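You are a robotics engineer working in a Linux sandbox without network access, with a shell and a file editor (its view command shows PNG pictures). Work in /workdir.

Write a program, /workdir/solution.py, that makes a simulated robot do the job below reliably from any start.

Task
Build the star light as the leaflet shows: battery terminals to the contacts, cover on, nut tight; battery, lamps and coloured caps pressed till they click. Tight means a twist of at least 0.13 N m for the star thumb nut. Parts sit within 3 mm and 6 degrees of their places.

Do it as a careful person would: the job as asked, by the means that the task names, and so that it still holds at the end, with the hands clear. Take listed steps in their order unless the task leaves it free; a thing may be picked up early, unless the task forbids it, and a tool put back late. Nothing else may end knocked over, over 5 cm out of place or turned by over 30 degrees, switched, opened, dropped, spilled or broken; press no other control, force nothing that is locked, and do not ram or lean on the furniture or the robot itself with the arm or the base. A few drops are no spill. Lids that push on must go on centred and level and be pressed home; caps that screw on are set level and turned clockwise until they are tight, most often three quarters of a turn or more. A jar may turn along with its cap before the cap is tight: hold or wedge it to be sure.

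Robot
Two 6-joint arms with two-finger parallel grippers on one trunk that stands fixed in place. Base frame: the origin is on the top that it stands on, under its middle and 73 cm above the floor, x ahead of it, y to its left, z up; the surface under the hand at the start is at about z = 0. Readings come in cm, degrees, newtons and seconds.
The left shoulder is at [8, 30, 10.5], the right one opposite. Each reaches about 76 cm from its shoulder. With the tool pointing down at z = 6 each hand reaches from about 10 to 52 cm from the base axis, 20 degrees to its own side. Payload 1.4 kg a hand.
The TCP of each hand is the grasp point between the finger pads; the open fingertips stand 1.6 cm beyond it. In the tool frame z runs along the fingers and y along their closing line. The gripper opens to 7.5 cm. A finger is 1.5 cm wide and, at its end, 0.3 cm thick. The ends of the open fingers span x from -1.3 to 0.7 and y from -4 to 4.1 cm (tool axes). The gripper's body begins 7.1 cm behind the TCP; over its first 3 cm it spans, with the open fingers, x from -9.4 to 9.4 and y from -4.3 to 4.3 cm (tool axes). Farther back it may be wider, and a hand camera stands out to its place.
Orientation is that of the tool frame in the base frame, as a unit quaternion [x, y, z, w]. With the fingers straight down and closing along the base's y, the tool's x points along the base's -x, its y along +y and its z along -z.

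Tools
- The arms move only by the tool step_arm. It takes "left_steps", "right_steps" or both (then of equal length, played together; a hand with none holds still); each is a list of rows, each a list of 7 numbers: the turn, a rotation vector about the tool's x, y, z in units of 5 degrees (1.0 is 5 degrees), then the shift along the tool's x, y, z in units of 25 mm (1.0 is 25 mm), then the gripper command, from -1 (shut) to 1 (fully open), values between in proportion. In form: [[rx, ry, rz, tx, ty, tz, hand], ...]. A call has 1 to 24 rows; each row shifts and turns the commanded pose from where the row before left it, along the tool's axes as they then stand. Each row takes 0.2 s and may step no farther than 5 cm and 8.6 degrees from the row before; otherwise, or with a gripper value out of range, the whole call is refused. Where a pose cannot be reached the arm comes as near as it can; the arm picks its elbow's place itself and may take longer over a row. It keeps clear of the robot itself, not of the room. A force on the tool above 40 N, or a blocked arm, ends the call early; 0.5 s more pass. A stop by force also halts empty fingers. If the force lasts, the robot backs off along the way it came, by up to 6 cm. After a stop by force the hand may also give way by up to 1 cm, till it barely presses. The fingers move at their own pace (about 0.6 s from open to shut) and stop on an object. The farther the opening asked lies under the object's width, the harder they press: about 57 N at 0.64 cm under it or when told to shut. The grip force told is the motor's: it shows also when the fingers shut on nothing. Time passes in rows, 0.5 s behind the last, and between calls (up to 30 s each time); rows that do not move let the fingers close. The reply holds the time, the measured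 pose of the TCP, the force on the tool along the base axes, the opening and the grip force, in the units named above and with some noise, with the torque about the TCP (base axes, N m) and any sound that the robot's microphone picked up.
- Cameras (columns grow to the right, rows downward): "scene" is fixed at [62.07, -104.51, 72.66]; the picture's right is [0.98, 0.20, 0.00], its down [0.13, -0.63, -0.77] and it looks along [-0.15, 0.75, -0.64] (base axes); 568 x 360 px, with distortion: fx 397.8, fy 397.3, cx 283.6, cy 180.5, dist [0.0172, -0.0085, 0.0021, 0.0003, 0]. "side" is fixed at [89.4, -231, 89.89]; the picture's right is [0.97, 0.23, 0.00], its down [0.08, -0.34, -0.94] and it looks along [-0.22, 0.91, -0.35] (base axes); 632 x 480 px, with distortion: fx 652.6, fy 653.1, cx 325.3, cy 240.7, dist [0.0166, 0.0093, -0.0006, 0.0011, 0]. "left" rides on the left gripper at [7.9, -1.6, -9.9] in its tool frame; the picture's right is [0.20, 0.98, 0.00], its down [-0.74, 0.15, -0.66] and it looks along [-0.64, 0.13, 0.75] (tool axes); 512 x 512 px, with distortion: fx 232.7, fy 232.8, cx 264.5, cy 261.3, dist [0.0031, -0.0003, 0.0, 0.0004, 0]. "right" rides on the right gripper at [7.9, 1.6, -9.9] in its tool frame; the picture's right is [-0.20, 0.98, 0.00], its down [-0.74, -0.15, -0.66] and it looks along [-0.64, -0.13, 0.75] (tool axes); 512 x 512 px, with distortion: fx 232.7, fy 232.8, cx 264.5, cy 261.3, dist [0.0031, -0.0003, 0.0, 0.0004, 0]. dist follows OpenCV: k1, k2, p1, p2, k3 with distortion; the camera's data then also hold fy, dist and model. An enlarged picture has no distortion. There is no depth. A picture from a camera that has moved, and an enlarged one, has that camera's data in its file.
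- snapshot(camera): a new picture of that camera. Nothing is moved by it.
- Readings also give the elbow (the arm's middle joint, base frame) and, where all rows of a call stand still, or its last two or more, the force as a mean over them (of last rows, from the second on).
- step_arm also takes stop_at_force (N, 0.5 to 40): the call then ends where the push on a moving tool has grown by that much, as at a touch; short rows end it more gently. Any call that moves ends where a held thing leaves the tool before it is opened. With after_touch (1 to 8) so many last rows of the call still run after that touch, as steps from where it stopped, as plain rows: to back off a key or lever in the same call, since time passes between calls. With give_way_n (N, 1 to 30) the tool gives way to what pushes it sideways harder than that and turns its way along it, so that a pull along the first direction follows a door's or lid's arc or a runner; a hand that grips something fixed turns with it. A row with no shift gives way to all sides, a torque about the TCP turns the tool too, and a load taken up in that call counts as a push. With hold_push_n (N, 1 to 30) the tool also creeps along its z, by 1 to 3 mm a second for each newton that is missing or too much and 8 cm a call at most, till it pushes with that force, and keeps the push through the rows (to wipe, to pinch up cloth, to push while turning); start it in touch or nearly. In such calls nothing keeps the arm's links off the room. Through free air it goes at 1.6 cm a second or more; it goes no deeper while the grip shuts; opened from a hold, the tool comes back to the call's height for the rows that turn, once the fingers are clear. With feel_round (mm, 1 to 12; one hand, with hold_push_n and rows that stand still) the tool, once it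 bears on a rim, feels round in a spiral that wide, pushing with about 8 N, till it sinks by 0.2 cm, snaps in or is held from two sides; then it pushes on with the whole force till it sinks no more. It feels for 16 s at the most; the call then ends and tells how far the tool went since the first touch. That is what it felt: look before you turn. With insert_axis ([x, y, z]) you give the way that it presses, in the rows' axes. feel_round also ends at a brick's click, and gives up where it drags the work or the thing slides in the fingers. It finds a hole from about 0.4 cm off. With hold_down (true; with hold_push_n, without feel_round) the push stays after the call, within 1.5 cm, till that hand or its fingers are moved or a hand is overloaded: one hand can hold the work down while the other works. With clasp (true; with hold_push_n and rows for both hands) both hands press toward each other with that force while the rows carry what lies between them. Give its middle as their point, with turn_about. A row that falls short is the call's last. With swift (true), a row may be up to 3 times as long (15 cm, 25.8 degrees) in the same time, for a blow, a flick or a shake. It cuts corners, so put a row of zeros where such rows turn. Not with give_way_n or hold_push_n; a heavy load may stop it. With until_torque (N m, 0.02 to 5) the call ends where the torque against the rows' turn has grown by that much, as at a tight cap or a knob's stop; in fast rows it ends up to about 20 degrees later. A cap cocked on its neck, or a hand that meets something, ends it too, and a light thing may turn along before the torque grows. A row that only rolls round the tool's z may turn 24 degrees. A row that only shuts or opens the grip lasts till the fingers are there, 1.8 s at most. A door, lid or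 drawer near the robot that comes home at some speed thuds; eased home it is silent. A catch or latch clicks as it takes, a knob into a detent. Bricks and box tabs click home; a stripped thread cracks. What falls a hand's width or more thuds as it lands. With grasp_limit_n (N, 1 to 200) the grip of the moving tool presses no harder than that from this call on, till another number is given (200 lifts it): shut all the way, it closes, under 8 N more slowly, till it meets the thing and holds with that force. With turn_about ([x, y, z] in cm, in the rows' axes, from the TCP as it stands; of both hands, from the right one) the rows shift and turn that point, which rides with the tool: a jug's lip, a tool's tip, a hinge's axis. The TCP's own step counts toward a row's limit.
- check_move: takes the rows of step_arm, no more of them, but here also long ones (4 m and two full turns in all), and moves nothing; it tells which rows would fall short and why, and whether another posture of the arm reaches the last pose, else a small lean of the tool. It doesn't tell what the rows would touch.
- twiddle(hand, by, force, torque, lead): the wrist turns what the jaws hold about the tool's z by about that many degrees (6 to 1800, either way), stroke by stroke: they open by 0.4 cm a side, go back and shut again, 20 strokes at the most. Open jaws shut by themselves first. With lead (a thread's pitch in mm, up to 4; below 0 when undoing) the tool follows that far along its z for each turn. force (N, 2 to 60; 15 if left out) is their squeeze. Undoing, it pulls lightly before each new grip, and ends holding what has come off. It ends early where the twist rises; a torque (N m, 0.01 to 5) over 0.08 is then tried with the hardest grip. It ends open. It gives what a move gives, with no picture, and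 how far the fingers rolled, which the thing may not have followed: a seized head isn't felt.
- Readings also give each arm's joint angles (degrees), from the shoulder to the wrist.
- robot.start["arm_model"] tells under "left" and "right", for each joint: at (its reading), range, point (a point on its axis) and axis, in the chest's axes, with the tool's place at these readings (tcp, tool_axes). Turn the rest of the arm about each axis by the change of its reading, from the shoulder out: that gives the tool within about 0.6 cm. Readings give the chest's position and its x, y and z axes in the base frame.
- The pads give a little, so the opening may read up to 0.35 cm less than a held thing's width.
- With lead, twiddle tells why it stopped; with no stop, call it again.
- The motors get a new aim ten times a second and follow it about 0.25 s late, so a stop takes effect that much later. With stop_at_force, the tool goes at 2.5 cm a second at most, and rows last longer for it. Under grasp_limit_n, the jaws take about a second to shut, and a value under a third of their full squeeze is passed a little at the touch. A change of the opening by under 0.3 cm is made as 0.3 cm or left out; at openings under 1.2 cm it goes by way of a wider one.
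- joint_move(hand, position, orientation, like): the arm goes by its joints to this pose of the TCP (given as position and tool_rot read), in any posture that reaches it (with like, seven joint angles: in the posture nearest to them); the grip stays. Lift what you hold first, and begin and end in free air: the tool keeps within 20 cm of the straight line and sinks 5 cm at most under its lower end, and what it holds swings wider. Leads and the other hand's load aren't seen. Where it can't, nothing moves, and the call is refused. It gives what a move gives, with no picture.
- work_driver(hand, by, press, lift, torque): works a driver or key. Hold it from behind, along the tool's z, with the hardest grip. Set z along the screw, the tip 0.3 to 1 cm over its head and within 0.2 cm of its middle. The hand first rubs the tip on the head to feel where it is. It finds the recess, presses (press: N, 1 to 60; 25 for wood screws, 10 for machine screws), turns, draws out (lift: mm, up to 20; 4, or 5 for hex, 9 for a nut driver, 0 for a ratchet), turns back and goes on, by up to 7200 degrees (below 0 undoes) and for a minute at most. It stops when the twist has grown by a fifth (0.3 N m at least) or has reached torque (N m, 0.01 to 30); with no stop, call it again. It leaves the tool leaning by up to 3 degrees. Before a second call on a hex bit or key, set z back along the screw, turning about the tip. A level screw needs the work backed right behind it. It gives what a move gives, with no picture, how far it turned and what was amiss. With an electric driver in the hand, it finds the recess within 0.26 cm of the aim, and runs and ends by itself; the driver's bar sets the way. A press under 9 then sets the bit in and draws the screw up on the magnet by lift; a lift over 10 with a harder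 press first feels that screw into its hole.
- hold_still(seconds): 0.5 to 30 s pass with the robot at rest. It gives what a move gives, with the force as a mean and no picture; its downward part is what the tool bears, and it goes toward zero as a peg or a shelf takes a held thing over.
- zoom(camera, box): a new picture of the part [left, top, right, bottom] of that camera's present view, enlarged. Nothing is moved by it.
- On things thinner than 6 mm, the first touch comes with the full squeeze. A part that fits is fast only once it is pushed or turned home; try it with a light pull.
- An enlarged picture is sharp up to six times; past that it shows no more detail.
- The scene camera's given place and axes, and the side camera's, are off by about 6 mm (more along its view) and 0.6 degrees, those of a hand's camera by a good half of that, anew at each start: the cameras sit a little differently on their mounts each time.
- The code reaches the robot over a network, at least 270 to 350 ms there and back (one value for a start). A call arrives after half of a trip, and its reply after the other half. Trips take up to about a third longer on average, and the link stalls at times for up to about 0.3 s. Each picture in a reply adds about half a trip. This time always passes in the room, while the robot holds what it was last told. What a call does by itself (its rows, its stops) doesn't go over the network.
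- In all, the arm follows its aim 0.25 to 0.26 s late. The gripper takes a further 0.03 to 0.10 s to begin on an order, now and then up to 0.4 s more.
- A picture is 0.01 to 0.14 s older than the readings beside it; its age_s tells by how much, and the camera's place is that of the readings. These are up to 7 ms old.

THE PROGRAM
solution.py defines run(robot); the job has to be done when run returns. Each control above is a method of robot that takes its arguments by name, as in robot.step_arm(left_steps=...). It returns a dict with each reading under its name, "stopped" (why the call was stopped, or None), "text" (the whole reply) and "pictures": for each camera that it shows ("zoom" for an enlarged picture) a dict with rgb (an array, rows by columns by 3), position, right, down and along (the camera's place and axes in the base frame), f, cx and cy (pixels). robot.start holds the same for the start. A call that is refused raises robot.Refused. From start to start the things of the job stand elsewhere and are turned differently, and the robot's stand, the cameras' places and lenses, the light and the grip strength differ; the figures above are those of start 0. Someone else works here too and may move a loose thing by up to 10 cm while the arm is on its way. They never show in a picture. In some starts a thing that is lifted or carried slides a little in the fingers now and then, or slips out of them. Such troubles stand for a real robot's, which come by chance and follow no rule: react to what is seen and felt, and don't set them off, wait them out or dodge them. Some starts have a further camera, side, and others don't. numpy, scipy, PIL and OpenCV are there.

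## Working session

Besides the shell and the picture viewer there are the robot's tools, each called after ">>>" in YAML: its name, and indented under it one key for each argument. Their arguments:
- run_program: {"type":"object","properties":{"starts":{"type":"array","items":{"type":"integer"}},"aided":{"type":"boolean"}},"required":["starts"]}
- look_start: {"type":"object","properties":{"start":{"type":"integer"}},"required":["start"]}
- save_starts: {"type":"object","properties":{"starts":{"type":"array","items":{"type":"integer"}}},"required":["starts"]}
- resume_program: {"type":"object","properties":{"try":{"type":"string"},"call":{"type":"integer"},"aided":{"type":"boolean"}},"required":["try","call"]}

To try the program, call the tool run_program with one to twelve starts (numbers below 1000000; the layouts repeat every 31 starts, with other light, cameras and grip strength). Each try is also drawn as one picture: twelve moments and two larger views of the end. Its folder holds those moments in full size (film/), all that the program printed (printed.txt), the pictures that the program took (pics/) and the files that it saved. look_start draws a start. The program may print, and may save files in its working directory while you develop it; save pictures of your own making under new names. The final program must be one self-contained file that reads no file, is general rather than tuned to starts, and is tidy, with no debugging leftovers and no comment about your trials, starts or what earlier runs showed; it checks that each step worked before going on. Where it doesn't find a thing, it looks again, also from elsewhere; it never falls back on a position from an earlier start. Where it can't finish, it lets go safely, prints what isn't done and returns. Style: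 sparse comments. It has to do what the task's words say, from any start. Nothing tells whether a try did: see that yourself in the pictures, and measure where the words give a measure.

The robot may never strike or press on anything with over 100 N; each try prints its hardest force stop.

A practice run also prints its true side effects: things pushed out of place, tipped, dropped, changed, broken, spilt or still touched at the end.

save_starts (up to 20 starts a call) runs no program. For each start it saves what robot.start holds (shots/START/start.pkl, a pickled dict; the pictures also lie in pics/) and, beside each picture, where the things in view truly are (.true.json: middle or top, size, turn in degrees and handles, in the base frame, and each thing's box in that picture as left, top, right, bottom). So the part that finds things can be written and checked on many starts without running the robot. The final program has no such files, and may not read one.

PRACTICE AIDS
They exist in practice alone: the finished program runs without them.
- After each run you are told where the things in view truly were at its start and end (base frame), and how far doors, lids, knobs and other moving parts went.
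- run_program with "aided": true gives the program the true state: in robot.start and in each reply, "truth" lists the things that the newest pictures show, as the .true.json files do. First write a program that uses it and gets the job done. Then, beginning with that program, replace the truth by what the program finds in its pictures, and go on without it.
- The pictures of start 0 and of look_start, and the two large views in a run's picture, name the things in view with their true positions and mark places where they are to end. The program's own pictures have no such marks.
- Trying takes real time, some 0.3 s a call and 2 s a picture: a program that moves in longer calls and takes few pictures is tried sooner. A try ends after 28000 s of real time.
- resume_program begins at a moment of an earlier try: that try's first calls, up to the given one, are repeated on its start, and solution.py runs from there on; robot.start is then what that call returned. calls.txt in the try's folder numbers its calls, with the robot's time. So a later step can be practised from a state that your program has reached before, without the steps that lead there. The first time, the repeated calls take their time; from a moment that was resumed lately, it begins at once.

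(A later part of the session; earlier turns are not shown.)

```bash
cd /workdir; cat src/k_fit.py src/l_job.py
```

```text
# ------------------------------------------------------------ fitting parts

# The nut is turned in strokes from this roll of the wrist. The torque read includes the wrist's own friction.
# Its thread is about ten strokes long; upside down, it slides over the thread and jams much sooner.
FIRST_ROLL, STROKE, TIGHT, FEWEST_STROKES = -100, 205, 0.28, 6
# Where the battery is set on, from its place; a little to the rear its terminals clear the contact block.
PECKS = (0.13, 0), (0.13, 0.13), (0.13, -0.13), (0.28, 0), (0, 0), (0.13, 0)


def unwound(q):
    return np.abs(q[:, 5] - FIRST_ROLL) / 10


class Fitter(Handler):
    """Brings parts to their places on the star and makes them fast."""

    def move_star(self, T):
        T = pose(rot(Z, heading(T[:3, 0])), (*T[:2, 3], 0))
        for part in self.parts:
            if part.place is not None:
                part.put(T @ inv(self.star.T) @ part.body.T)
        self.star = STAR.at(T)
        self.lay_ground()

    def sight(self, place):
        """Where a place lies as seen from here, and a close picture of it. The star may have slid on its board."""
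        arm, whole = self.arm, self.arm.snapshot()
        load = [self.held.kind.shape.at(arm.T @ self.held.in_hand)] if self.held else []
        others = self.scenery()[1:] + load
        fit = Fit(self.star, [whole], others, [0.4, 0.4, 0.1, 0.3, 0.3, 1.5], reaches=(12, 6, 4), step=4)
        if fit.support < 0.5:
            fit = Fit(self.star, [whole], others, [2, 2, 0.1, 0.3, 0.3, 10], reaches=(60, 40, 24, 12, 6, 4), step=4)
        if fit.support < 0.45:
            self.star_lost = True
            raise Trouble("the star was not seen")
        self.move_star(fit.T)
        point = apply(self.star.T, place[:3, 3])
        close = arm.zoom(point, 11)
        fit = Fit(STAR.at(fit.T), [whole, close.crop(point, 12, 35)], self.scenery()[1:] + load,
                  [0.15, 0.15, 0.1, 0.4, 0.4, 0.4], pose(p=point), (5, 4, 3), step=4)
        log('sight', round(fit.support, 2), fit.count, untwist(fit.T)); dump(close, 'sight', [STAR.at(fit.T)], self.scenery()[1:] + load)  #DBG
        return fit.T @ place, close

    def find_star(self):
        """Looks from high up for a star that has been pushed away."""
        self.star_lost = False
        for q in self.perches[::len(self.perches) // 4 + 1]:
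            self.travel(self.arm.tool(q))
            view = self.arm.snapshot()
            fits = [Fit(STAR.at(shift(x, y) @ self.star.T @ pose(rot(Z, yaw))), [view], [BOARD],
                        [2, 2, 0.1, 0.3, 0.3, 10], reaches=(30, 20, 12, 6, 4), step=8)
                    for x, y, yaw in grid(range(-12, 13, 4), range(-12, 13, 4), (-20, 0, 20)).T]
            fit = max(fits, key=lambda fit: fit.support * min(fit.count / 150, 1))
            log('find star', round(fit.support, 2), fit.count, untwist(fit.T)); dump(view, 'star', [STAR.at(fit.T)], [BOARD])  #DBG
            if fit.support > 0.5:
                return self.move_star(fit.T)

    def awkwardness(self, place, space):
        """How hard a socket is to reach with a lamp that was taken up lying, and so is held slantwise."""
        slantwise = self.final_grips(LAMP) & (np.abs(LAMP.grips[:, 2, 0] - 0.7) < 0.1)
        return np.minimum(self.grips_at(LAMP, self.goal(place), space, slantwise).cost[slantwise], 12).mean()

    def choose_place(self):
        """The free place for the held part and the way to hold it there; a lamp held upright takes a hard one."""
        kind, space, options = self.held.kind, self.space(), []
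        for place, slack in itertools.product(self.free_places(kind), (0, 0.3) if kind.is_round else (0,)):
            grip = self.holding_at(shift(z=slack) @ self.goal(place), space, unwound if kind is NUT else None)
            cost = grip.cost + 10 * slack - (0.6 * self.awkwardness(place, space) if kind is LAMP else 0)
            options.append((cost, place, grip._replace(T=shift(z=-slack) @ inv(SHORT) @ grip.T)))
        log('bring', kind.name, np.array([o[0] for o in options]), min(options, key=lambda o: o[0])[2].T[:3, 2])  #DBG
        return min(options, key=lambda option: option[0])[1:]

    def bring(self):
        """Holds the part above a free place; returns that, the tool's pose with the part seated, and the opening."""
        arm, part = self.arm, self.held
        kind = part.kind
        for _ in range(4):
            place, grip = self.choose_place()
            if not np.isfinite(grip.cost):
                return None
            T, before = grip.T, part.in_hand
            if norm(untwist(inv(self.above(T, kind.hover)) @ arm.T) / (1.5, 1.5, 1.5, 12, 12, 12)) > 1:
                self.travel(self.above(T, kind.hover + 0.8))
            arm.aim(self.above(T, kind.hover), before[:3, 3])
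            self.look_in_hand()
            if norm((part.in_hand - before)[:3, 3]) < 0.5 and angle_between(before[:3, 2], part.in_hand[:3, 2]) < 6:
                break
        P = inv(self.star.T @ place) @ T @ before
        P = self.sight(place)[0] @ P
        if kind.is_round:
            held = T[:3, :3] @ part.in_hand[:3, :3]
            P = pose(swing(held[:, 2], P[:3, 2]) @ held, P[:3, 3])
        return place, P @ inv(part.in_hand), grip.opening

    def clicked(self):
        return self.arm.heard.rfind("snap") > self.arm.heard.rfind("pop")

    def plunge(self, T, tip):
        """Takes the held part straight down from just over its place, till it bears on something."""
        arm, entry = self.arm, self.held.kind.entry
        if not arm.dip(shift(z=entry) @ T, tip, 0.5, stop_at_force=8):
            height = entry - 0.5
            while height > 0.3 and arm.height_over(T, tip) < height + 0.4:
                log('  sink', round(height, 1), arm.miss(T, tip), round(arm.height_over(T, tip), 2), arm.reading('ft_force'))  #DBG
                height -= 0.35
                if arm.aim(shift(z=height) @ T, tip, stop_at_force=8):
                    break
        log('  dipped', arm.miss(T, tip), round(arm.height_over(T, tip), 2), arm.reading('ft_force'))  #DBG
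        if arm.height_over(T, tip) < entry + 0.9:
            arm.push(5)
        log('  sunk', arm.miss(T, tip), round(arm.height_over(T, tip), 2), arm.reading('ft_force'))  #DBG

    def peck(self, T, tip):
        """Sets the battery on, at one spot after the other, till it sinks into its bay, and presses it."""
        arm = self.arm
        for n, spot in enumerate(PECKS, 1):
            arm.aim(shift(*spot, BATTERY.entry + 0.45) @ T, tip)
            self.plunge(shift(*spot) @ T, tip)
            if not self.clicked():
                self.check_grip()
            if arm.height_over(T, tip) < (BATTERY.inside if n < len(PECKS) else BATTERY.entry):
                self.press((10, 17, 24))
            log('  pecked', spot, arm.miss(T, tip), round(arm.height_over(T, tip), 2))  #DBG
            if self.clicked() or arm.height_over(T, tip) < 0.1:
                return True
        return False

    def sink(self, T):
        """Lowers the held part into its place; on a rim it feels its way in."""
        arm, kind = self.arm, self.held.kind
        tip, arm.heard = apply(self.held.in_hand, kind.tip), ""
        if not self.lower(T, tip, np.linspace(kind.hover, kind.entry + 0.4, int(kind.hover - kind.entry) + 2)[1:], 9):
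            return False
        if kind is BATTERY:
            return self.peck(T, tip)
        self.plunge(T, tip)
        for width in (3.5,) if kind is LAMP else (2.5, 4):
            if not kind.inside < arm.height_over(T, tip) < kind.entry + 0.9 or self.clicked() or arm.width < EMPTY:
                break
            if not arm.push(8, 3, feel_round=width) and kind is LAMP:
                return self.clicked()
            log('  felt', arm.miss(T, tip), round(arm.height_over(T, tip), 2), arm.reading('ft_force'))  #DBG
        if self.clicked():
            return True
        self.check_grip()
        return arm.height_over(T, tip) < kind.inside + 0.15

    def press(self, forces=(10, 17, 24, 30, 30)):
        """Presses ever harder till the part clicks."""
        for force in forces:
            if self.clicked() or self.arm.push(force):
                break
            log('  press', force, self.arm.T[:3, 3], self.arm.reading('ft_force'), self.arm.width)  #DBG
        self.arm.push(2, 3)
        return self.clicked()

    def check_seat(self, part):
        """Looks whether a part is in its place; returns that place as seen from here."""
        goal, view = self.sight(part.place)
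        kind, others = part.kind, self.scenery(part)
        views = [view.crop(goal[:3, 3], 2 * kind.radius + 4, 45 / kind.radius ** 0.7)]
        fit = rated(Fit(kind.shape.at(goal), views, others, [0.2, 0.2, 0.2, 3, 3, 3], reaches=(16, 8, 4, 3), step=4),
                    kind, views, others)
        off = untwist(inv(goal) @ fit.T)
        log('sits', kind.name, round(fit.merit, 2), round(fit.support, 2), off); dump(view, 'sits', [kind.shape.at(fit.T)], others)  #DBG
        if fit.merit < 0.25 or norm(off[:2]) > 0.4 or norm(off[3:5]) > 10:
            part.place = None
            self.confirm(part)
            raise Trouble(f"the {kind.name} does not sit right")
        return goal

    def leave(self, part, opening, home):
        """Lets go of a part in its place. One that has clicked or is tight is fast: a pull would lift the star."""
        self.let_go(opening)
        if not (self.clicked() or home and part.kind is NUT):
            self.check_seat(part)
            if not home:
                raise Trouble(f"the {part.kind.name} is not home")
        part.fitted = True

    def fit(self):
        """Puts the held part in its place; tells whether that could be tried in this grip."""
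        part = self.held
        part.tries += 1
        if part.tries > (1 if part.kind is LAMP else 3) or not (brought := self.bring()):
            return False
        kind, (place, T, opening) = part.kind, brought
        if not self.sink(T):
            raise Trouble(f"the {kind.name} did not go in")
        part.place, part.strokes = place, 0
        part.put(self.star.T @ place)
        if kind is NUT:
            self.leave(part, 4, self.tighten(part))
        elif kind in (BATTERY, COVER) or self.clicked():
            self.leave(part, opening, kind is not BATTERY)
        elif kind is LAMP and T[2, 2] < -0.94:
            self.leave(part, opening, self.press())
        else:
            self.let_go(opening)
        return True

    def make_fast(self, part):
        """Finishes a part that stands loose in its place."""
        if self.clicked():
            part.fitted = True
        elif part.kind is NUT:
            self.take_hold(part, NUT.squeeze, unwound)
            self.leave(part, 4, self.tighten(part))
        elif part.kind is LAMP and part.failures % 3 != 1:
            opening, space = self.take_hold(part, 35), self.space()
            hardest = max((self.awkwardness(place, space) for place in self.free_places(LAMP)), default=0)
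            if not self.clicked() and hardest > self.awkwardness(part.place, space) + 3:
                part.place = part.body = None
                self.lift(4)
            else:
                self.leave(part, opening, self.press())
        else:
            self.press_with_tips(part)

    def take_hold(self, part, squeeze, dislike=None):
        """Grips from above a part that stands in its place; returns the opening that there is room for."""
        arm, kind, P = self.arm, part.kind, self.star.T @ part.place
        upright = self.final_grips(kind) & (kind.grips[:, 2, 2] < -0.95)
        choice = self.grips_at(kind, P, self.space(part), upright, dislike)
        grip = choice.best(kind.grip_costs - 10 * choice.T[:, 2, 2] ** 2 - 3 * choice.T[:, 2, 3])[1]
        if not np.isfinite(grip.cost):
            raise Trouble(f"no grip on the {kind.name}")
        arm.opening = grip.opening
        self.travel(self.above(grip.T, 4))
        seen = shift(z=0.2) @ self.check_seat(part)
        self.grasp(part, grip._replace(T=part.body.T @ inv(P) @ grip.T), seen @ inv(part.body.T), squeeze)
        return grip.opening

    def press_with_tips(self, part):
        arm, kind = self.arm, part.kind
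        leans = np.array([np.eye(3)] + [rot(axis, angle) for axis in (X, Y) for angle in (12, -12)])
        turns = (rot(Z, np.arange(0, 10 if kind.is_round else 360, 10))[:, None] @ leans).reshape(-1, 3, 3)
        touches = pose(turns @ rot(X, 180), kind.shape.points[:, 2].max() * Z) @ pose(p=-TIPS)
        choice = Choice(arm, self.space(part), kind.tools(self.goal(part.place), touches), np.zeros(len(touches)))
        touch = choice.best(-30 * choice.T[:, 2, 2] ** 2)[1]
        if not np.isfinite(touch.cost):
            raise Trouble(f"no way to press the {kind.name}")
        T, arm.opening = inv(self.goal(part.place)) @ touch.T, 0
        self.travel(self.above(touch.T, 2.5))
        T = self.check_seat(part) @ T
        self.lower(T, TIPS, (1.3, 0.5))
        home = self.press()
        log('  pressed', arm.miss(T, TIPS))  #DBG
        if not home and part.failures % 3 == 2:
            part.place = None
            raise Trouble(f"the {kind.name} did not click")
        self.leave(part, 0, home)

    def stroke(self, T, axis):
        """Turns the gripped nut clockwise; the push keeps the star from turning along. Tells if it is tight."""
        arm, angles = self.arm, np.linspace(0, STROKE, 42)
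        arm.push(6, 4)
        T = shift(z=arm.miss(T, PADS)[2]) @ T
        path = arm.joints(pose(p=axis) @ pose(rot(Z, -angles)) @ pose(p=-axis) @ T, True)
        stopped = arm.follow(path[1:], until_torque=0.18, hold_push_n=6)
        log('  stroke', arm.miss(T, PADS), arm.reading('torque'), arm.width, arm.q[5])  #DBG
        for _ in range(8 if stopped and arm.width > EMPTY else 0):
            arm.send([(0, 0, 0, 0, 0, 3)] + [(0,) * 6] * 2, hold_push_n=6)
            log('  twist', arm.reading('torque'), arm.width, arm.q[5])  #DBG
            if arm.reading("torque")[2] > TIGHT:
                return True
        return False

    def tighten(self, nut):
        arm = self.arm
        R = self.holding_at(self.goal(nut.place), self.space(), unwound).T[:3, :3]
        R = rot(Z, heading(R[:, 0])) @ rot(X, 180)
        for _ in range(20):
            nut.strokes += 1
            if self.stroke(arm.T, apply(arm.T, nut.in_hand[:3, 3])):
                if nut.strokes < FEWEST_STROKES:
                    nut.place, nut.body, nut.in_hand = None, None, nut.in_hand @ pose(rot(X, 180))
                    raise Trouble("the nut did not take the thread")
                return True
            arm.set_opening(4)
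            self.held, nut.in_hand = None, shift(*nut.in_hand[:2, 3], 1.25)
            T = pose(R, nut.body.p) @ inv(nut.in_hand)
            T[2, 3] = nut.place[2, 3] + 1.25
            angles = np.linspace((heading(R[:, 0]) - heading(arm.T[:3, 0])) % 360, 0, 42)
            arm.follow(arm.joints(pose(p=nut.body.p) @ pose(rot(Z, -angles)) @ pose(p=-nut.body.p) @ T, True))
            T = pose(R, self.sight(nut.place)[0][:3, 3]) @ inv(nut.in_hand)
            arm.aim(T, PADS)
            log('  regrip', arm.miss(T, PADS))  #DBG
            arm.set_opening(0, grasp_limit_n=NUT.squeeze)
            if arm.width < 1.8:
                raise Trouble("the nut was not gripped")
            self.held = nut
        return False
# ---------------------------------------------------------------- the job

class Builder(Fitter):
    """Works through the leaflet's steps."""

    def too_far(self, part, grip):
        return norm((apply(self.arm.kit, part.body.p) - self.arm.base)[:2]) > 66 and grip.cost + 3 * part.failures > 21

    def moved_first(self, part, grip):
        """Draws or shoves a part along the table if even the best grip on it is poor; tells whether it did."""
        far, hemmed_in = self.too_far(part, grip), grip.cost + 4 * len(part.bad_grips) > 45
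        if (far or hemmed_in) and part.times_moved < 4 + part.failures:
            part.times_moved += 1
            if far and self.draw_nearer(part) or self.shove(part):
                return True
        if not np.isfinite(grip.cost):
            part.body = None
            raise Trouble(f"no grip on the {part.kind.name}")
        return False

    def easiest(self, parts):
        """The part to take up next and the grip on it; it may be one that lies in the way of these."""
        grips = [self.plan(part, self.space(part)) for part in parts]
        k = np.argmin([grip.cost + 3 * part.failures for part, grip in zip(parts, grips)])
        part = self.current = parts[k]
        log('CHOOSE', part.kind.name, np.array([grip.cost for grip in grips]))  #DBG
        if np.isfinite(grips[k].cost) or self.too_far(part, grips[k]):
            return part, grips[k]
        alone = self.plan(part, Space(self.ground, [other.body for other in self.parts if other.fitted]))
        for other in self.loose() if np.isfinite(alone.cost) else []:
            rooms = Space(0 * self.ground, [other.body]).hand_rooms(alone.T, alone.width, 1.0, 0.4)
            in_the_way = other is not part and min(rooms) < 0.1
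            if in_the_way and np.isfinite((grip := self.plan(other, self.space(other))).cost):
                return other, grip
        return part, grips[k]

    def advance(self, todo):
        """Does the next thing that one of these parts needs."""
        if self.star_lost:
            self.find_star()
        elif self.held:
            if self.held not in todo or not self.fit():
                self.set_down()
        elif lost := [part for part in self.missing() if not part.searched]:
            self.survey(lambda: all(part.body for part in lost), 5)
            for part in lost:
                part.searched = not part.body
        elif placed := [part for part in todo if part.place is not None]:
            self.current = placed[0]
            self.make_fast(placed[0])
        elif seen := [part for part in todo if part.body]:
            part, grip = self.easiest(seen)
            if not self.moved_first(part, grip) and (not self.pick(part, grip) or part not in todo):
                self.set_down()
        else:
            self.survey(lambda: any(part.body for part in todo))
            if not any(part.body for part in todo):
                self.empty_spots.clear()
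                raise Trouble(f"the {todo[0].kind.name} was not found")

    def recover(self):
        """Gets the hand free after a step went wrong."""
        arm, part = self.arm, self.held
        arm.send(np.zeros((4, 6)))
        if part and (arm.width < EMPTY or part.place is not None):
            if part.place is None:
                part.last_seen = apply(arm.T, PADS)
            self.held = None
        if not self.held and arm.opening == 0 and arm.width > EMPTY:
            arm.set_opening(min(arm.width + 1, FULL_OPEN))
        if (height := apply(arm.T, TIPS)[2]) < 9:
            self.lift(min(10 - height, 4.5))

    def complete(self, group):
        troubles = 0
        for _ in range(12 * len(group) + 12):
            todo = [part for part in group if not part.fitted]
            if not todo:
                return
            self.current = self.held or todo[0]
            try:
                self.advance(todo)
                checkpoint(self, [p.kind.name for p in self.parts if p.fitted][-1:])  #DBG
            except (Trouble, ValueError) as trouble:
                log('TROUBLE', trouble); isinstance(trouble, Trouble) or print(__import__('traceback').format_exc())  #DBG
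                print(f"Setback: {trouble}.")
                troubles += 1
                self.current.failures += 1
                self.recover()
                if troubles > 5 + 2 * len(group):
                    raise
        raise Trouble(f"the {self.current.kind.name} could not be brought to its place")

    def build(self):
        self.park_other_arm()
        self.calibrate()
        self.survey(lambda: not self.missing())
        checkpoint(self, 'surveyed')  #DBG
        self.assemble()

    def assemble(self):
        for kinds in ([BATTERY], [COVER], [NUT], [LAMP], CAPS.values()):
            self.complete([part for part in self.parts if part.kind in kinds])

    def withdraw(self):
        """Lays down what is still held and takes the hand clear of the work."""
        arm = self.arm
        for _ in range(3 if len(self.perches) else 0):
            try:
                if self.held:
                    self.set_down()
                return self.travel(arm.tool(self.perches[effort(self.perches, arm.q).argmin()]))
            except Trouble:
                self.recover()
        if self.held:
            arm.go(shift(z=-arm.T[2, 3]) @ arm.T, stop_at_force=8)
            self.let_go(arm.width + 1)


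def run(robot):
    builder = Builder(robot)
    robot.bench = builder  #DBG
    try:
        builder.build()
    except Exception as trouble:
        isinstance(trouble, Trouble) or print(__import__('traceback').format_exc())  #DBG
        print(f"Stopped: {trouble}.")
    builder.withdraw()
    left = [part.kind.name for part in builder.parts if not part.fitted]
    print(f"Not fitted: {', '.join(left)}." if left else "The star light is built.")
```

>>> run_program:
  starts: [732,763,794,720,722,724,727,728,733,737]

```text
start 732: the program ran to its end; ended at 1479 s after 773 calls; force stops 0; side effects: none; picture: runs/064_start732/film.png
truly, at the start (base frame, cm): star battery cover middle [27.4, -0.3, 2.1], turned 95.0 degrees; block battery middle [15.9, -6.7, 1.8], turned 80.0 degrees; star thumb nut middle [10.2, -0.5, 1.1], turned 45.0 degrees; push-in lamp middle [25.7, 8.5, 1.7], turned -23.0 degrees; red lamp cap middle [60.7, -43.0, 2.8], turned 28.0 degrees; push-in lamp middle [34.6, 11.9, 1.7], turned -49.0 degrees; green lamp cap middle [60.1, -28.7, 2.8], turned -79.0 degrees; push-in lamp middle [12.6, -17.5, 0.8], turned -151.0 degrees; yellow lamp cap middle [56.6, -52.1, 2.8], turned -64.0 degrees; push-in lamp middle [16.4, 3.2, 1.7], turned -142.0 degrees; blue lamp cap middle [74.4, -36.9, 2.3], turned 3.0 degrees; push-in lamp middle [19.5, 7.9, 1.1], turned 127.0 degrees; pink lamp cap middle [50.7, -39.9, 2.8], turned 61.0 degrees; star light case middle [43.6, -17.2, 3.3], turned -45.0 degrees; star light kit board middle [43.3, -17.5, 1.1], turned -45.0 degrees; kraft party bag middle [46.3, 19.4, 5.9]
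truly, at the end (base frame, cm): star battery cover middle [42.6, -18.2, 3.6], turned -44.0 degrees; block battery middle [42.0, -17.6, 3.4], turned -44.0 degrees; star thumb nut middle [44.6, -20.2, 5.5], turned -74.0 degrees; push-in lamp middle [33.9, -19.7, 4.2], turned 111.0 degrees; red lamp cap middle [48.8, -12.0, 4.8], turned 127.0 degrees; push-in lamp middle [48.8, -12.0, 4.2], turned -30.0 degrees; green lamp cap middle [50.5, -22.2, 4.8], turned 175.0 degrees; push-in lamp middle [50.5, -22.2, 4.2], turned -43.0 degrees; yellow lamp cap middle [41.3, -26.9, 4.8], turned 165.0 degrees; push-in lamp middle [38.6, -10.4, 4.2], turned 128.0 degrees; blue lamp cap middle [33.9, -19.7, 4.8], turned -13.0 degrees; push-in lamp middle [41.3, -26.9, 4.2], turned -21.0 degrees; pink lamp cap middle [38.6, -10.4, 4.8], turned 35.0 degrees; star light case middle [43.7, -17.2, 3.3], turned -45.0 degrees; star light kit board middle [43.4, -17.5, 1.1], turned -45.0 degrees; favour box middle [10.5, 58.1, 3.3], turned 50.0 degrees
truly, parts that move: car drawer slides from 0 (shut) to 375 (open) mm: 0 at the start, 0 to 0 on the way, 0 at the end
The star light is built.

start 763: the program ran to its end; ended at 1454 s after 775 calls; force stops 0; side effects: none; picture: runs/064_start763/film.png
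truly, at the start (base frame, cm): star battery cover middle [27.4, -0.3, 2.1], turned 95.0 degrees; block battery middle [15.9, -6.7, 1.8], turned 80.0 degrees; star thumb nut middle [10.2, -0.5, 1.1], turned 45.0 degrees; push-in lamp middle [25.7, 8.5, 1.7], turned -23.0 degrees; red lamp cap middle [60.7, -43.0, 2.8], turned 28.0 degrees; push-in lamp middle [34.6, 11.9, 1.7], turned -49.0 degrees; green lamp cap middle [60.1, -28.7, 2.8], turned -79.0 degrees; push-in lamp middle [12.6, -17.5, 0.8], turned -151.0 degrees; yellow lamp cap middle [56.6, -52.1, 2.8], turned -64.0 degrees; push-in lamp middle [16.4, 3.2, 1.7], turned -142.0 degrees; blue lamp cap middle [74.4, -36.9, 2.3], turned 3.0 degrees; push-in lamp middle [19.5, 7.9, 1.1], turned 127.0 degrees; pink lamp cap middle [50.7, -39.9, 2.8], turned 61.0 degrees; kraft party bag middle [45.8, 22.7, 5.9]; star light case middle [43.6, -17.2, 3.3], turned -45.0 degrees; star light kit board middle [43.3, -17.5, 1.1], turned -45.0 degrees
truly, at the end (base frame, cm): star battery cover middle [42.7, -18.2, 3.6], turned -45.0 degrees; block battery middle [42.1, -17.6, 3.4], turned -45.0 degrees; star thumb nut middle [44.7, -20.2, 5.5], turned -70.0 degrees; push-in lamp middle [48.9, -11.9, 4.2], turned -28.0 degrees; red lamp cap middle [48.9, -11.9, 4.8], turned 118.0 degrees; push-in lamp middle [34.0, -19.7, 4.2], turned 102.0 degrees; green lamp cap middle [50.6, -22.1, 4.8], turned -178.0 degrees; push-in lamp middle [41.4, -26.9, 4.2], turned -76.0 degrees; yellow lamp cap middle [41.4, -26.9, 4.8], turned 167.0 degrees; push-in lamp middle [50.6, -22.1, 4.2], turned -108.0 degrees; blue lamp cap middle [34.0, -19.7, 4.8], turned 8.0 degrees; push-in lamp middle [38.7, -10.4, 4.2], turned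 122.0 degrees; pink lamp cap middle [38.7, -10.4, 4.8], turned 31.0 degrees; star light case middle [43.8, -17.1, 3.3], turned -45.0 degrees; star light kit board middle [43.4, -17.5, 1.1], turned -45.0 degrees; favour box middle [10.5, 58.1, 3.3], turned 50.0 degrees
The star light is built.

start 794: the program ran to its end; ended at 1475 s after 805 calls; force stops 0; side effects: none; picture: runs/064_start794/film.png
truly, at the start (base frame, cm): star battery cover middle [27.4, -0.3, 2.1], turned 95.0 degrees; block battery middle [15.9, -6.7, 1.8], turned 80.0 degrees; star thumb nut middle [10.2, -0.5, 1.1], turned 45.0 degrees; push-in lamp middle [25.7, 8.5, 1.7], turned -23.0 degrees; red lamp cap middle [60.7, -43.0, 2.8], turned 28.0 degrees; push-in lamp middle [34.6, 11.9, 1.7], turned -49.0 degrees; green lamp cap middle [60.1, -28.7, 2.8], turned -79.0 degrees; push-in lamp middle [12.6, -17.5, 0.8], turned -151.0 degrees; yellow lamp cap middle [56.6, -52.1, 2.8], turned -64.0 degrees; push-in lamp middle [16.4, 3.2, 1.7], turned -142.0 degrees; blue lamp cap middle [74.4, -36.9, 2.3], turned 3.0 degrees; push-in lamp middle [19.5, 7.9, 1.1], turned 127.0 degrees; pink lamp cap middle [50.7, -39.9, 2.8], turned 61.0 degrees; star light case middle [43.6, -17.2, 3.3], turned -45.0 degrees; star light kit board middle [43.3, -17.5, 1.1], turned -45.0 degrees; kraft party bag middle [46.3, 19.4, 5.9]
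truly, at the end (base frame, cm): star battery cover middle [42.7, -18.2, 3.6], turned -45.0 degrees; block battery middle [42.1, -17.6, 3.4], turned -45.0 degrees; star thumb nut middle [44.7, -20.2, 5.5], turned -69.0 degrees; push-in lamp middle [48.9, -11.9, 4.2], turned 131.0 degrees; red lamp cap middle [48.9, -11.9, 4.8], turned 119.0 degrees; push-in lamp middle [41.4, -26.9, 4.2], turned -142.0 degrees; green lamp cap middle [50.6, -22.1, 4.8], turned -176.0 degrees; push-in lamp middle [38.7, -10.4, 4.2], turned -159.0 degrees; yellow lamp cap middle [41.4, -26.9, 4.8], turned 174.0 degrees; push-in lamp middle [50.6, -22.1, 4.2], turned -85.0 degrees; blue lamp cap middle [34.0, -19.6, 4.8], turned -6.0 degrees; push-in lamp middle [34.0, -19.6, 4.2], turned -29.0 degrees; pink lamp cap middle [38.7, -10.4, 4.8], turned 30.0 degrees; star light case middle [43.8, -17.1, 3.3], turned -45.0 degrees; star light kit board middle [43.4, -17.5, 1.1], turned -45.0 degrees; favour box middle [10.5, 58.1, 3.3], turned 50.0 degrees
truly, parts that move: car drawer slides from 0 (shut) to 375 (open) mm: 0 at the start, 0 to 0 on the way, 0 at the end
The star light is built.

start 720: the program ran to its end; ended at 1596 s after 844 calls; force stops 0; side effects: none; picture: runs/064_start720/film.png
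truly, at the start (base frame, cm): star battery cover middle [20.0, 7.6, 2.0], turned -64.0 degrees; block battery middle [22.5, -4.2, 1.8], turned 49.0 degrees; star thumb nut middle [17.4, -12.6, 1.6], turned 95.0 degrees; push-in lamp middle [7.4, 0.8, 0.8], turned -49.0 degrees; red lamp cap middle [63.1, -45.4, 2.8], turned 158.0 degrees; push-in lamp middle [12.2, -8.4, 1.7], turned 126.0 degrees; green lamp cap middle [55.3, -33.3, 2.8], turned 83.0 degrees; push-in lamp middle [17.1, -3.8, 1.7], turned 59.0 degrees; yellow lamp cap middle [63.4, -32.8, 2.8], turned 121.0 degrees; push-in lamp middle [21.8, -10.5, 1.7], turned 30.0 degrees; blue lamp cap middle [70.9, -34.8, 2.8], turned 175.0 degrees; push-in lamp middle [26.1, 9.0, 1.7], turned -45.0 degrees; pink lamp cap middle [53.1, -43.2, 2.8], turned 29.0 degrees; star light case middle [43.6, -17.2, 3.3], turned -45.0 degrees; star light kit board middle [43.3, -17.5, 1.1], turned -45.0 degrees; kraft party bag middle [46.3, 19.4, 5.9]
truly, at the end (base frame, cm): star battery cover middle [42.5, -18.2, 3.6], turned -43.0 degrees; block battery middle [41.9, -17.5, 3.4], turned -44.0 degrees; star thumb nut middle [44.6, -20.1, 5.5], turned 107.0 degrees; push-in lamp middle [41.3, -26.9, 4.2], turned -139.0 degrees; red lamp cap middle [48.7, -11.9, 4.8], turned 103.0 degrees; push-in lamp middle [38.5, -10.4, 4.2], turned 101.0 degrees; green lamp cap middle [50.5, -22.1, 4.8], turned 175.0 degrees; push-in lamp middle [48.7, -11.9, 4.2], turned -5.0 degrees; yellow lamp cap middle [41.3, -26.9, 4.8], turned 161.0 degrees; push-in lamp middle [33.9, -19.7, 4.2], turned 133.0 degrees; blue lamp cap middle [33.9, -19.7, 4.8], turned 72.0 degrees; push-in lamp middle [50.5, -22.1, 4.2], turned -166.0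 degrees; pink lamp cap middle [38.5, -10.4, 4.8], turned 137.0 degrees; star light case middle [43.6, -17.1, 3.3], turned -44.0 degrees; star light kit board middle [43.4, -17.5, 1.1], turned -45.0 degrees; favour box middle [10.5, 58.1, 3.3], turned 50.0 degrees
The star light is built.

start 722: the program ran to its end; ended at 1535 s after 834 calls; force stops 0; side effects: none; picture: runs/064_start722/film.png
truly, at the start (base frame, cm): star battery cover middle [25.8, -2.6, 2.1], turned -137.0 degrees; block battery middle [25.4, 10.1, 1.8], turned 120.0 degrees; star thumb nut middle [32.8, 14.7, 1.6], turned -49.0 degrees; push-in lamp middle [43.7, 8.9, 0.8], turned 30.0 degrees; red lamp cap middle [50.1, -44.4, 2.8], turned -53.0 degrees; push-in lamp middle [34.9, 2.2, 1.7], turned -72.0 degrees; green lamp cap middle [72.8, -33.5, 2.8], turned 110.0 degrees; push-in lamp middle [11.1, -6.9, 1.7], turned -66.0 degrees; yellow lamp cap middle [64.5, -37.9, 2.8], turned -164.0 degrees; push-in lamp middle [16.1, -10.0, 1.7], turned -162.0 degrees; blue lamp cap middle [58.0, -33.9, 2.8], turned 35.0 degrees; push-in lamp middle [20.4, 6.9, 1.7], turned 21.0 degrees; pink lamp cap middle [67.0, -55.3, 1.9], turned 96.0 degrees; kraft party bag middle [45.5, 22.2, 5.9]; favour jar lid middle [57.6, 8.1, 8.1], turned 135.0 degrees; favour jar middle [57.6, 8.1, 4.3], turned 135.0 degrees
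truly, at the end (base frame, cm): star battery cover middle [42.5, -18.2, 3.6], turned -46.0 degrees; block battery middle [41.9, -17.7, 3.4], turned -45.0 degrees; star thumb nut middle [44.5, -20.3, 5.5], turned -116.0 degrees; push-in lamp middle [41.2, -27.0, 4.2], turned 150.0 degrees; red lamp cap middle [48.8, -12.1, 4.8], turned 31.0 degrees; push-in lamp middle [50.4, -22.3, 4.2], turned -96.0 degrees; green lamp cap middle [50.4, -22.3, 4.8], turned 145.0 degrees; push-in lamp middle [38.6, -10.5, 4.2], turned 133.0 degrees; yellow lamp cap middle [41.2, -27.0, 4.8], turned -172.0 degrees; push-in lamp middle [48.8, -12.1, 4.2], turned -160.0 degrees; blue lamp cap middle [33.9, -19.7, 4.8], turned 19.0 degrees; push-in lamp middle [33.9, -19.7, 4.2], turned 140.0 degrees; pink lamp cap middle [38.6, -10.5, 4.8], turned 123.0 degrees; star light case middle [43.6, -17.2, 3.3], turned -45.0 degrees; star light kit board middle [43.4, -17.5, 1.1], turned -45.0 degrees; favour box middle [10.5, 58.1, 3.3], turned 50.0 degrees
The star light is built.

start 724: the program ran to its end; ended at 1637 s after 902 calls; force stops 0; side effects: none; picture: runs/064_start724/film.png
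truly, at the start (base frame, cm): star battery cover middle [26.4, 1.6, 2.1], turned -45.0 degrees; block battery middle [18.1, 6.7, 1.5], turned 11.0 degrees; star thumb nut middle [32.8, 15.1, 1.6], turned -141.0 degrees; push-in lamp middle [13.2, 2.4, 0.8], turned 115.0 degrees; red lamp cap middle [73.9, -40.2, 2.3], turned -9.0 degrees; push-in lamp middle [17.0, -7.5, 1.7], turned 6.0 degrees; green lamp cap middle [48.4, -41.9, 2.8], turned 81.0 degrees; push-in lamp middle [40.5, 13.4, 0.8], turned -129.0 degrees; yellow lamp cap middle [62.7, -28.1, 2.8], turned -19.0 degrees; push-in lamp middle [29.9, -6.2, 1.7], turned -73.0 degrees; blue lamp cap middle [56.8, -41.1, 2.8], turned 111.0 degrees; push-in lamp middle [30.2, 3.7, 1.7], turned -55.0 degrees; pink lamp cap middle [58.3, -48.2, 2.8], turned -140.0 degrees; kraft party bag middle [45.8, 23.3, 6.5]; star light case middle [43.6, -17.2, 3.3], turned -45.0 degrees; star light kit board middle [43.3, -17.5, 1.1], turned -45.0 degrees
truly, at the end (base frame, cm): star battery cover middle [42.6, -18.3, 3.6], turned -44.0 degrees; block battery middle [42.0, -17.6, 3.4], turned -44.0 degrees; star thumb nut middle [44.7, -20.1, 5.5], turned -134.0 degrees; push-in lamp middle [50.6, -22.1, 4.2], turned 40.0 degrees; red lamp cap middle [48.8, -11.9, 4.8], turned 31.0 degrees; push-in lamp middle [38.6, -10.4, 4.2], turned 20.0 degrees; green lamp cap middle [50.6, -22.1, 4.8], turned 175.0 degrees; push-in lamp middle [41.4, -26.9, 4.2], turned -110.0 degrees; yellow lamp cap middle [41.4, -26.9, 4.8], turned 180.0 degrees; push-in lamp middle [48.8, -11.9, 4.2], turned 63.0 degrees; blue lamp cap middle [34.0, -19.6, 4.8], turned 75.0 degrees; push-in lamp middle [34.0, -19.6, 4.2], turned -89.0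 degrees; pink lamp cap middle [38.6, -10.4, 4.8], turned 49.0 degrees; star light case middle [43.7, -17.1, 3.3], turned -44.0 degrees; star light kit board middle [43.4, -17.4, 1.1], turned -45.0 degrees; favour jar lid middle [57.6, 8.1, 8.1], turned 135.0 degrees
The star light is built.

start 727: the program ran to its end; ended at 1836 s after 930 calls; force stops 0; side effects: none; picture: runs/064_start727/film.png
truly, at the start (base frame, cm): star battery cover middle [19.9, 1.7, 2.1], turned -39.0 degrees; block battery middle [18.1, -11.0, 1.8], turned 114.0 degrees; star thumb nut middle [26.0, 4.0, 1.6], turned 88.0 degrees; push-in lamp middle [28.8, -1.9, 1.7], turned -71.0 degrees; red lamp cap middle [50.1, -46.0, 2.8], turned 138.0 degrees; push-in lamp middle [34.1, 16.2, 0.8], turned 9.0 degrees; green lamp cap middle [78.9, -42.9, 1.9], turned 68.0 degrees; push-in lamp middle [38.0, 7.4, 1.7], turned -142.0 degrees; yellow lamp cap middle [58.1, -43.5, 2.8], turned -141.0 degrees; push-in lamp middle [10.4, -2.7, 1.7], turned -64.0 degrees; blue lamp cap middle [69.1, -27.5, 2.8], turned 54.0 degrees; push-in lamp middle [60.5, -26.8, 1.7], turned -98.0 degrees; pink lamp cap middle [60.2, -57.6, 1.9], turned -2.0 degrees; kraft party bag middle [45.7, 23.1, 6.5]; favour jar lid middle [57.6, 8.1, 8.1], turned 135.0 degrees; favour jar middle [57.6, 8.1, 4.3], turned 135.0 degrees
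truly, at the end (base frame, cm): star battery cover middle [42.6, -18.2, 3.6], turned -44.0 degrees; block battery middle [42.0, -17.6, 3.4], turned -46.0 degrees; star thumb nut middle [44.6, -20.2, 5.5], turned -133.0 degrees; push-in lamp middle [48.8, -12.0, 4.2], turned -128.0 degrees; red lamp cap middle [48.8, -12.0, 4.8], turned 104.0 degrees; push-in lamp middle [38.6, -10.4, 4.2], turned -102.0 degrees; green lamp cap middle [50.5, -22.2, 4.8], turned -16.0 degrees; push-in lamp middle [41.3, -27.0, 4.2], turned -52.0 degrees; yellow lamp cap middle [41.3, -27.0, 4.8], turned 172.0 degrees; push-in lamp middle [33.9, -19.7, 4.2], turned 162.0 degrees; blue lamp cap middle [33.9, -19.7, 4.8], turned 38.0 degrees; push-in lamp middle [50.5, -22.2, 4.2], turned -79.0 degrees; pink lamp cap middle [38.6, -10.4, 4.8], turned -160.0 degrees; star light case middle [43.7, -17.2, 3.3], turned -45.0 degrees; star light kit board middle [43.4, -17.5, 1.1], turned -45.0 degrees; favour box middle [10.5, 58.2, 3.3], turned 50.0 degrees
Setback: the lamp did not go in.
Setback: the fingers did not get down to the lamp.
Setback: the green cap has moved.
The star light is built.

start 728: the program ran to its end; ended at 1635 s after 858 calls; force stops 0; side effects: none; picture: runs/064_start728/film.png
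truly, at the start (base frame, cm): star battery cover middle [25.4, 7.3, 2.1], turned -5.0 degrees; block battery middle [13.3, -5.1, 1.8], turned -104.0 degrees; star thumb nut middle [32.0, -1.1, 1.6], turned -69.0 degrees; push-in lamp middle [21.1, -5.7, 1.7], turned -14.0 degrees; red lamp cap middle [54.1, -48.9, 2.8], turned -59.0 degrees; push-in lamp middle [32.5, 14.5, 1.7], turned -54.0 degrees; green lamp cap middle [61.0, -19.6, 3.2], turned -45.0 degrees; push-in lamp middle [19.0, -9.3, 1.7], turned -117.0 degrees; yellow lamp cap middle [71.6, -35.0, 2.8], turned -92.0 degrees; push-in lamp middle [44.2, 11.2, 0.8], turned -132.0 degrees; blue lamp cap middle [53.9, -35.9, 2.8], turned 145.0 degrees; push-in lamp middle [35.6, 1.1, 1.7], turned -25.0 degrees; pink lamp cap middle [65.0, -36.6, 2.8], turned 47.0 degrees; star light case middle [43.6, -17.2, 3.3], turned -45.0 degrees; star light kit board middle [43.3, -17.5, 1.1], turned -45.0 degrees; kraft party bag middle [46.3, 19.4, 5.9]
truly, at the end (base frame, cm): star battery cover middle [42.6, -18.1, 3.6], turned -44.0 degrees; block battery middle [42.0, -17.5, 3.4], turned -44.0 degrees; star thumb nut middle [44.7, -20.1, 5.5], turned 43.0 degrees; push-in lamp middle [48.8, -11.8, 4.2], turned 5.0 degrees; red lamp cap middle [48.8, -11.8, 4.8], turned 43.0 degrees; push-in lamp middle [38.6, -10.3, 4.2], turned 148.0 degrees; green lamp cap middle [50.6, -22.0, 4.8], turned -81.0 degrees; push-in lamp middle [50.6, -22.0, 4.2], turned 176.0 degrees; yellow lamp cap middle [41.4, -26.8, 4.8], turned 154.0 degrees; push-in lamp middle [41.4, -26.8, 4.2], turned -165.0 degrees; blue lamp cap middle [34.0, -19.6, 4.8], turned 37.0 degrees; push-in lamp middle [34.0, -19.6, 4.2], turned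 135.0 degrees; pink lamp cap middle [38.6, -10.3, 4.8], turned 146.0 degrees; star light case middle [43.7, -17.0, 3.3], turned -44.0 degrees; star light kit board middle [43.4, -17.5, 1.1], turned -45.0 degrees; favour box middle [10.5, 58.1, 3.3], turned 50.0 degrees
Setback: the lamp was not gripped.
Setback: the blue cap slipped out.
The star light is built.

start 733: the program ran to its end; ended at 1537 s after 806 calls; force stops 0; side effects: none; picture: runs/064_start733/film.png
truly, at the start (base frame, cm): star battery cover middle [21.1, -2.7, 2.1], turned -69.0 degrees; block battery middle [21.3, 9.9, 1.5], turned -57.0 degrees; star thumb nut middle [19.9, -12.8, 1.6], turned -132.0 degrees; push-in lamp middle [14.4, -10.2, 1.7], turned -61.0 degrees; red lamp cap middle [64.4, -28.8, 2.8], turned 166.0 degrees; push-in lamp middle [26.6, 10.4, 1.7], turned -55.0 degrees; green lamp cap middle [75.0, -45.9, 1.9], turned 48.0 degrees; push-in lamp middle [29.9, -4.4, 1.7], turned 28.0 degrees; yellow lamp cap middle [72.9, -32.6, 2.8], turned -81.0 degrees; push-in lamp middle [6.4, 0.1, 0.8], turned 156.0 degrees; blue lamp cap middle [56.5, -43.3, 2.8], turned -61.0 degrees; push-in lamp middle [17.6, -7.4, 1.7], turned -22.0 degrees; pink lamp cap middle [48.5, -42.3, 2.8], turned 161.0 degrees; kraft party bag middle [44.5, 21.1, 5.9]; star light case middle [43.6, -17.2, 3.3], turned -45.0 degrees; star light kit board middle [43.3, -17.5, 1.1], turned -45.0 degrees
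truly, at the end (base frame, cm): star battery cover middle [42.5, -18.2, 3.6], turned -45.0 degrees; block battery middle [41.9, -17.6, 3.4], turned -44.0 degrees; star thumb nut middle [44.6, -20.2, 5.5], turned -122.0 degrees; push-in lamp middle [50.4, -22.2, 4.2], turned -49.0 degrees; red lamp cap middle [48.8, -12.0, 4.8], turned 133.0 degrees; push-in lamp middle [38.5, -10.4, 4.2], turned 130.0 degrees; green lamp cap middle [50.4, -22.2, 4.8], turned 24.0 degrees; push-in lamp middle [48.8, -12.0, 4.2], turned -74.0 degrees; yellow lamp cap middle [41.2, -26.9, 4.8], turned -179.0 degrees; push-in lamp middle [41.2, -26.9, 4.2], turned -152.0 degrees; blue lamp cap middle [33.9, -19.6, 4.8], turned 24.0 degrees; push-in lamp middle [33.9, -19.6, 4.2], turned 130.0 degrees; pink lamp cap middle [38.5, -10.4, 4.8], turned 58.0 degrees; star light case middle [43.6, -17.1, 3.3], turned -45.0 degrees; star light kit board middle [43.4, -17.4, 1.1], turned -45.0 degrees; favour box middle [10.5, 58.1, 3.3], turned 50.0 degrees
The star light is built.

start 737: the program ran to its end; ended at 1953 s after 971 calls; force stops 0; side effects: none; picture: runs/064_start737/film.png
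truly, at the start (base frame, cm): star battery cover middle [15.4, -10.9, 2.1], turned 39.0 degrees; block battery middle [22.0, -6.0, 1.8], turned 156.0 degrees; star thumb nut middle [10.5, -6.9, 1.6], turned 130.0 degrees; push-in lamp middle [22.7, 9.1, 1.7], turned -130.0 degrees; red lamp cap middle [66.4, -24.2, 2.8], turned 36.0 degrees; push-in lamp middle [41.8, 6.4, 1.7], turned 104.0 degrees; green lamp cap middle [63.2, -55.7, 1.9], turned 133.0 degrees; push-in lamp middle [32.8, 12.5, 1.7], turned 68.0 degrees; yellow lamp cap middle [73.0, -27.2, 2.8], turned -25.0 degrees; push-in lamp middle [19.0, 1.8, 1.7], turned -59.0 degrees; blue lamp cap middle [74.5, -44.9, 1.9], turned 33.0 degrees; push-in lamp middle [32.7, -39.3, 0.8], turned -129.0 degrees; pink lamp cap middle [59.7, -29.3, 2.8], turned 75.0 degrees; kraft party bag middle [45.7, 22.6, 6.7]; star light case middle [43.6, -17.2, 3.3], turned -45.0 degrees; star light kit board middle [43.3, -17.5, 1.1], turned -45.0 degrees
truly, at the end (base frame, cm): star battery cover middle [42.4, -18.1, 3.6], turned -45.0 degrees; block battery middle [41.9, -17.4, 3.4], turned -45.0 degrees; star thumb nut middle [44.5, -20.0, 5.5], turned -105.0 degrees; push-in lamp middle [33.8, -19.4, 4.2], turned 111.0 degrees; red lamp cap middle [48.8, -11.8, 4.8], turned 103.0 degrees; push-in lamp middle [38.5, -10.2, 4.2], turned 134.0 degrees; green lamp cap middle [50.3, -22.1, 4.8], turned -60.0 degrees; push-in lamp middle [41.1, -26.7, 4.2], turned 170.0 degrees; yellow lamp cap middle [41.1, -26.7, 4.8], turned -159.0 degrees; push-in lamp middle [50.3, -22.1, 4.2], turned 121.0 degrees; blue lamp cap middle [33.8, -19.4, 4.8], turned 38.0 degrees; push-in lamp middle [48.8, -11.8, 4.2], turned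 -79.0 degrees; pink lamp cap middle [38.5, -10.2, 4.8], turned 44.0 degrees; star light case middle [43.6, -17.0, 3.3], turned -45.0 degrees; star light kit board middle [43.4, -17.5, 1.1], turned -45.0 degrees; favour box middle [10.5, 58.4, 3.3], turned 49.0 degrees
Setback: the yellow cap has moved.
Setback: the blue cap did not go in.
Setback: the blue cap did not go in.
Setback: the blue cap did not go in.
The star light is built.
```

```bash
cd /workdir; for d in runs/064_*; do echo $d $(grep -c "  stroke" $d/log.txt) $(grep -c "set down nut" $d/log.txt) $(grep -c TROUBLE $d/log.txt); done; cat L; grep -n "TROUBLE" runs/064_start737/log.txt
```

```text
runs/064_start720 11 0 0
runs/064_start722 11 0 0
runs/064_start724 11 1 0
runs/064_start727 11 0 3
runs/064_start728 11 0 2
runs/064_start732 11 1 0
runs/064_start733 11 0 0
runs/064_start737 11 0 4
runs/064_start763 11 1 0
runs/064_start794 11 1 0
#!/bin/bash
# L run_start [from-pattern]
f=/workdir/runs/$1/log.txt
sed -n "/${2:-CHECKPOINT surveyed}/,\$p" $f | sed 's/np.float64//g; s/  */ /g' | cut -c1-${3:-220}
524:[745 1456s] TROUBLE the yellow cap has moved
580:[814 1629s] TROUBLE the blue cap did not go in
598:[835 1690s] TROUBLE the blue cap did not go in
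615:[854 1748s] TROUBLE the blue cap did not go in
```

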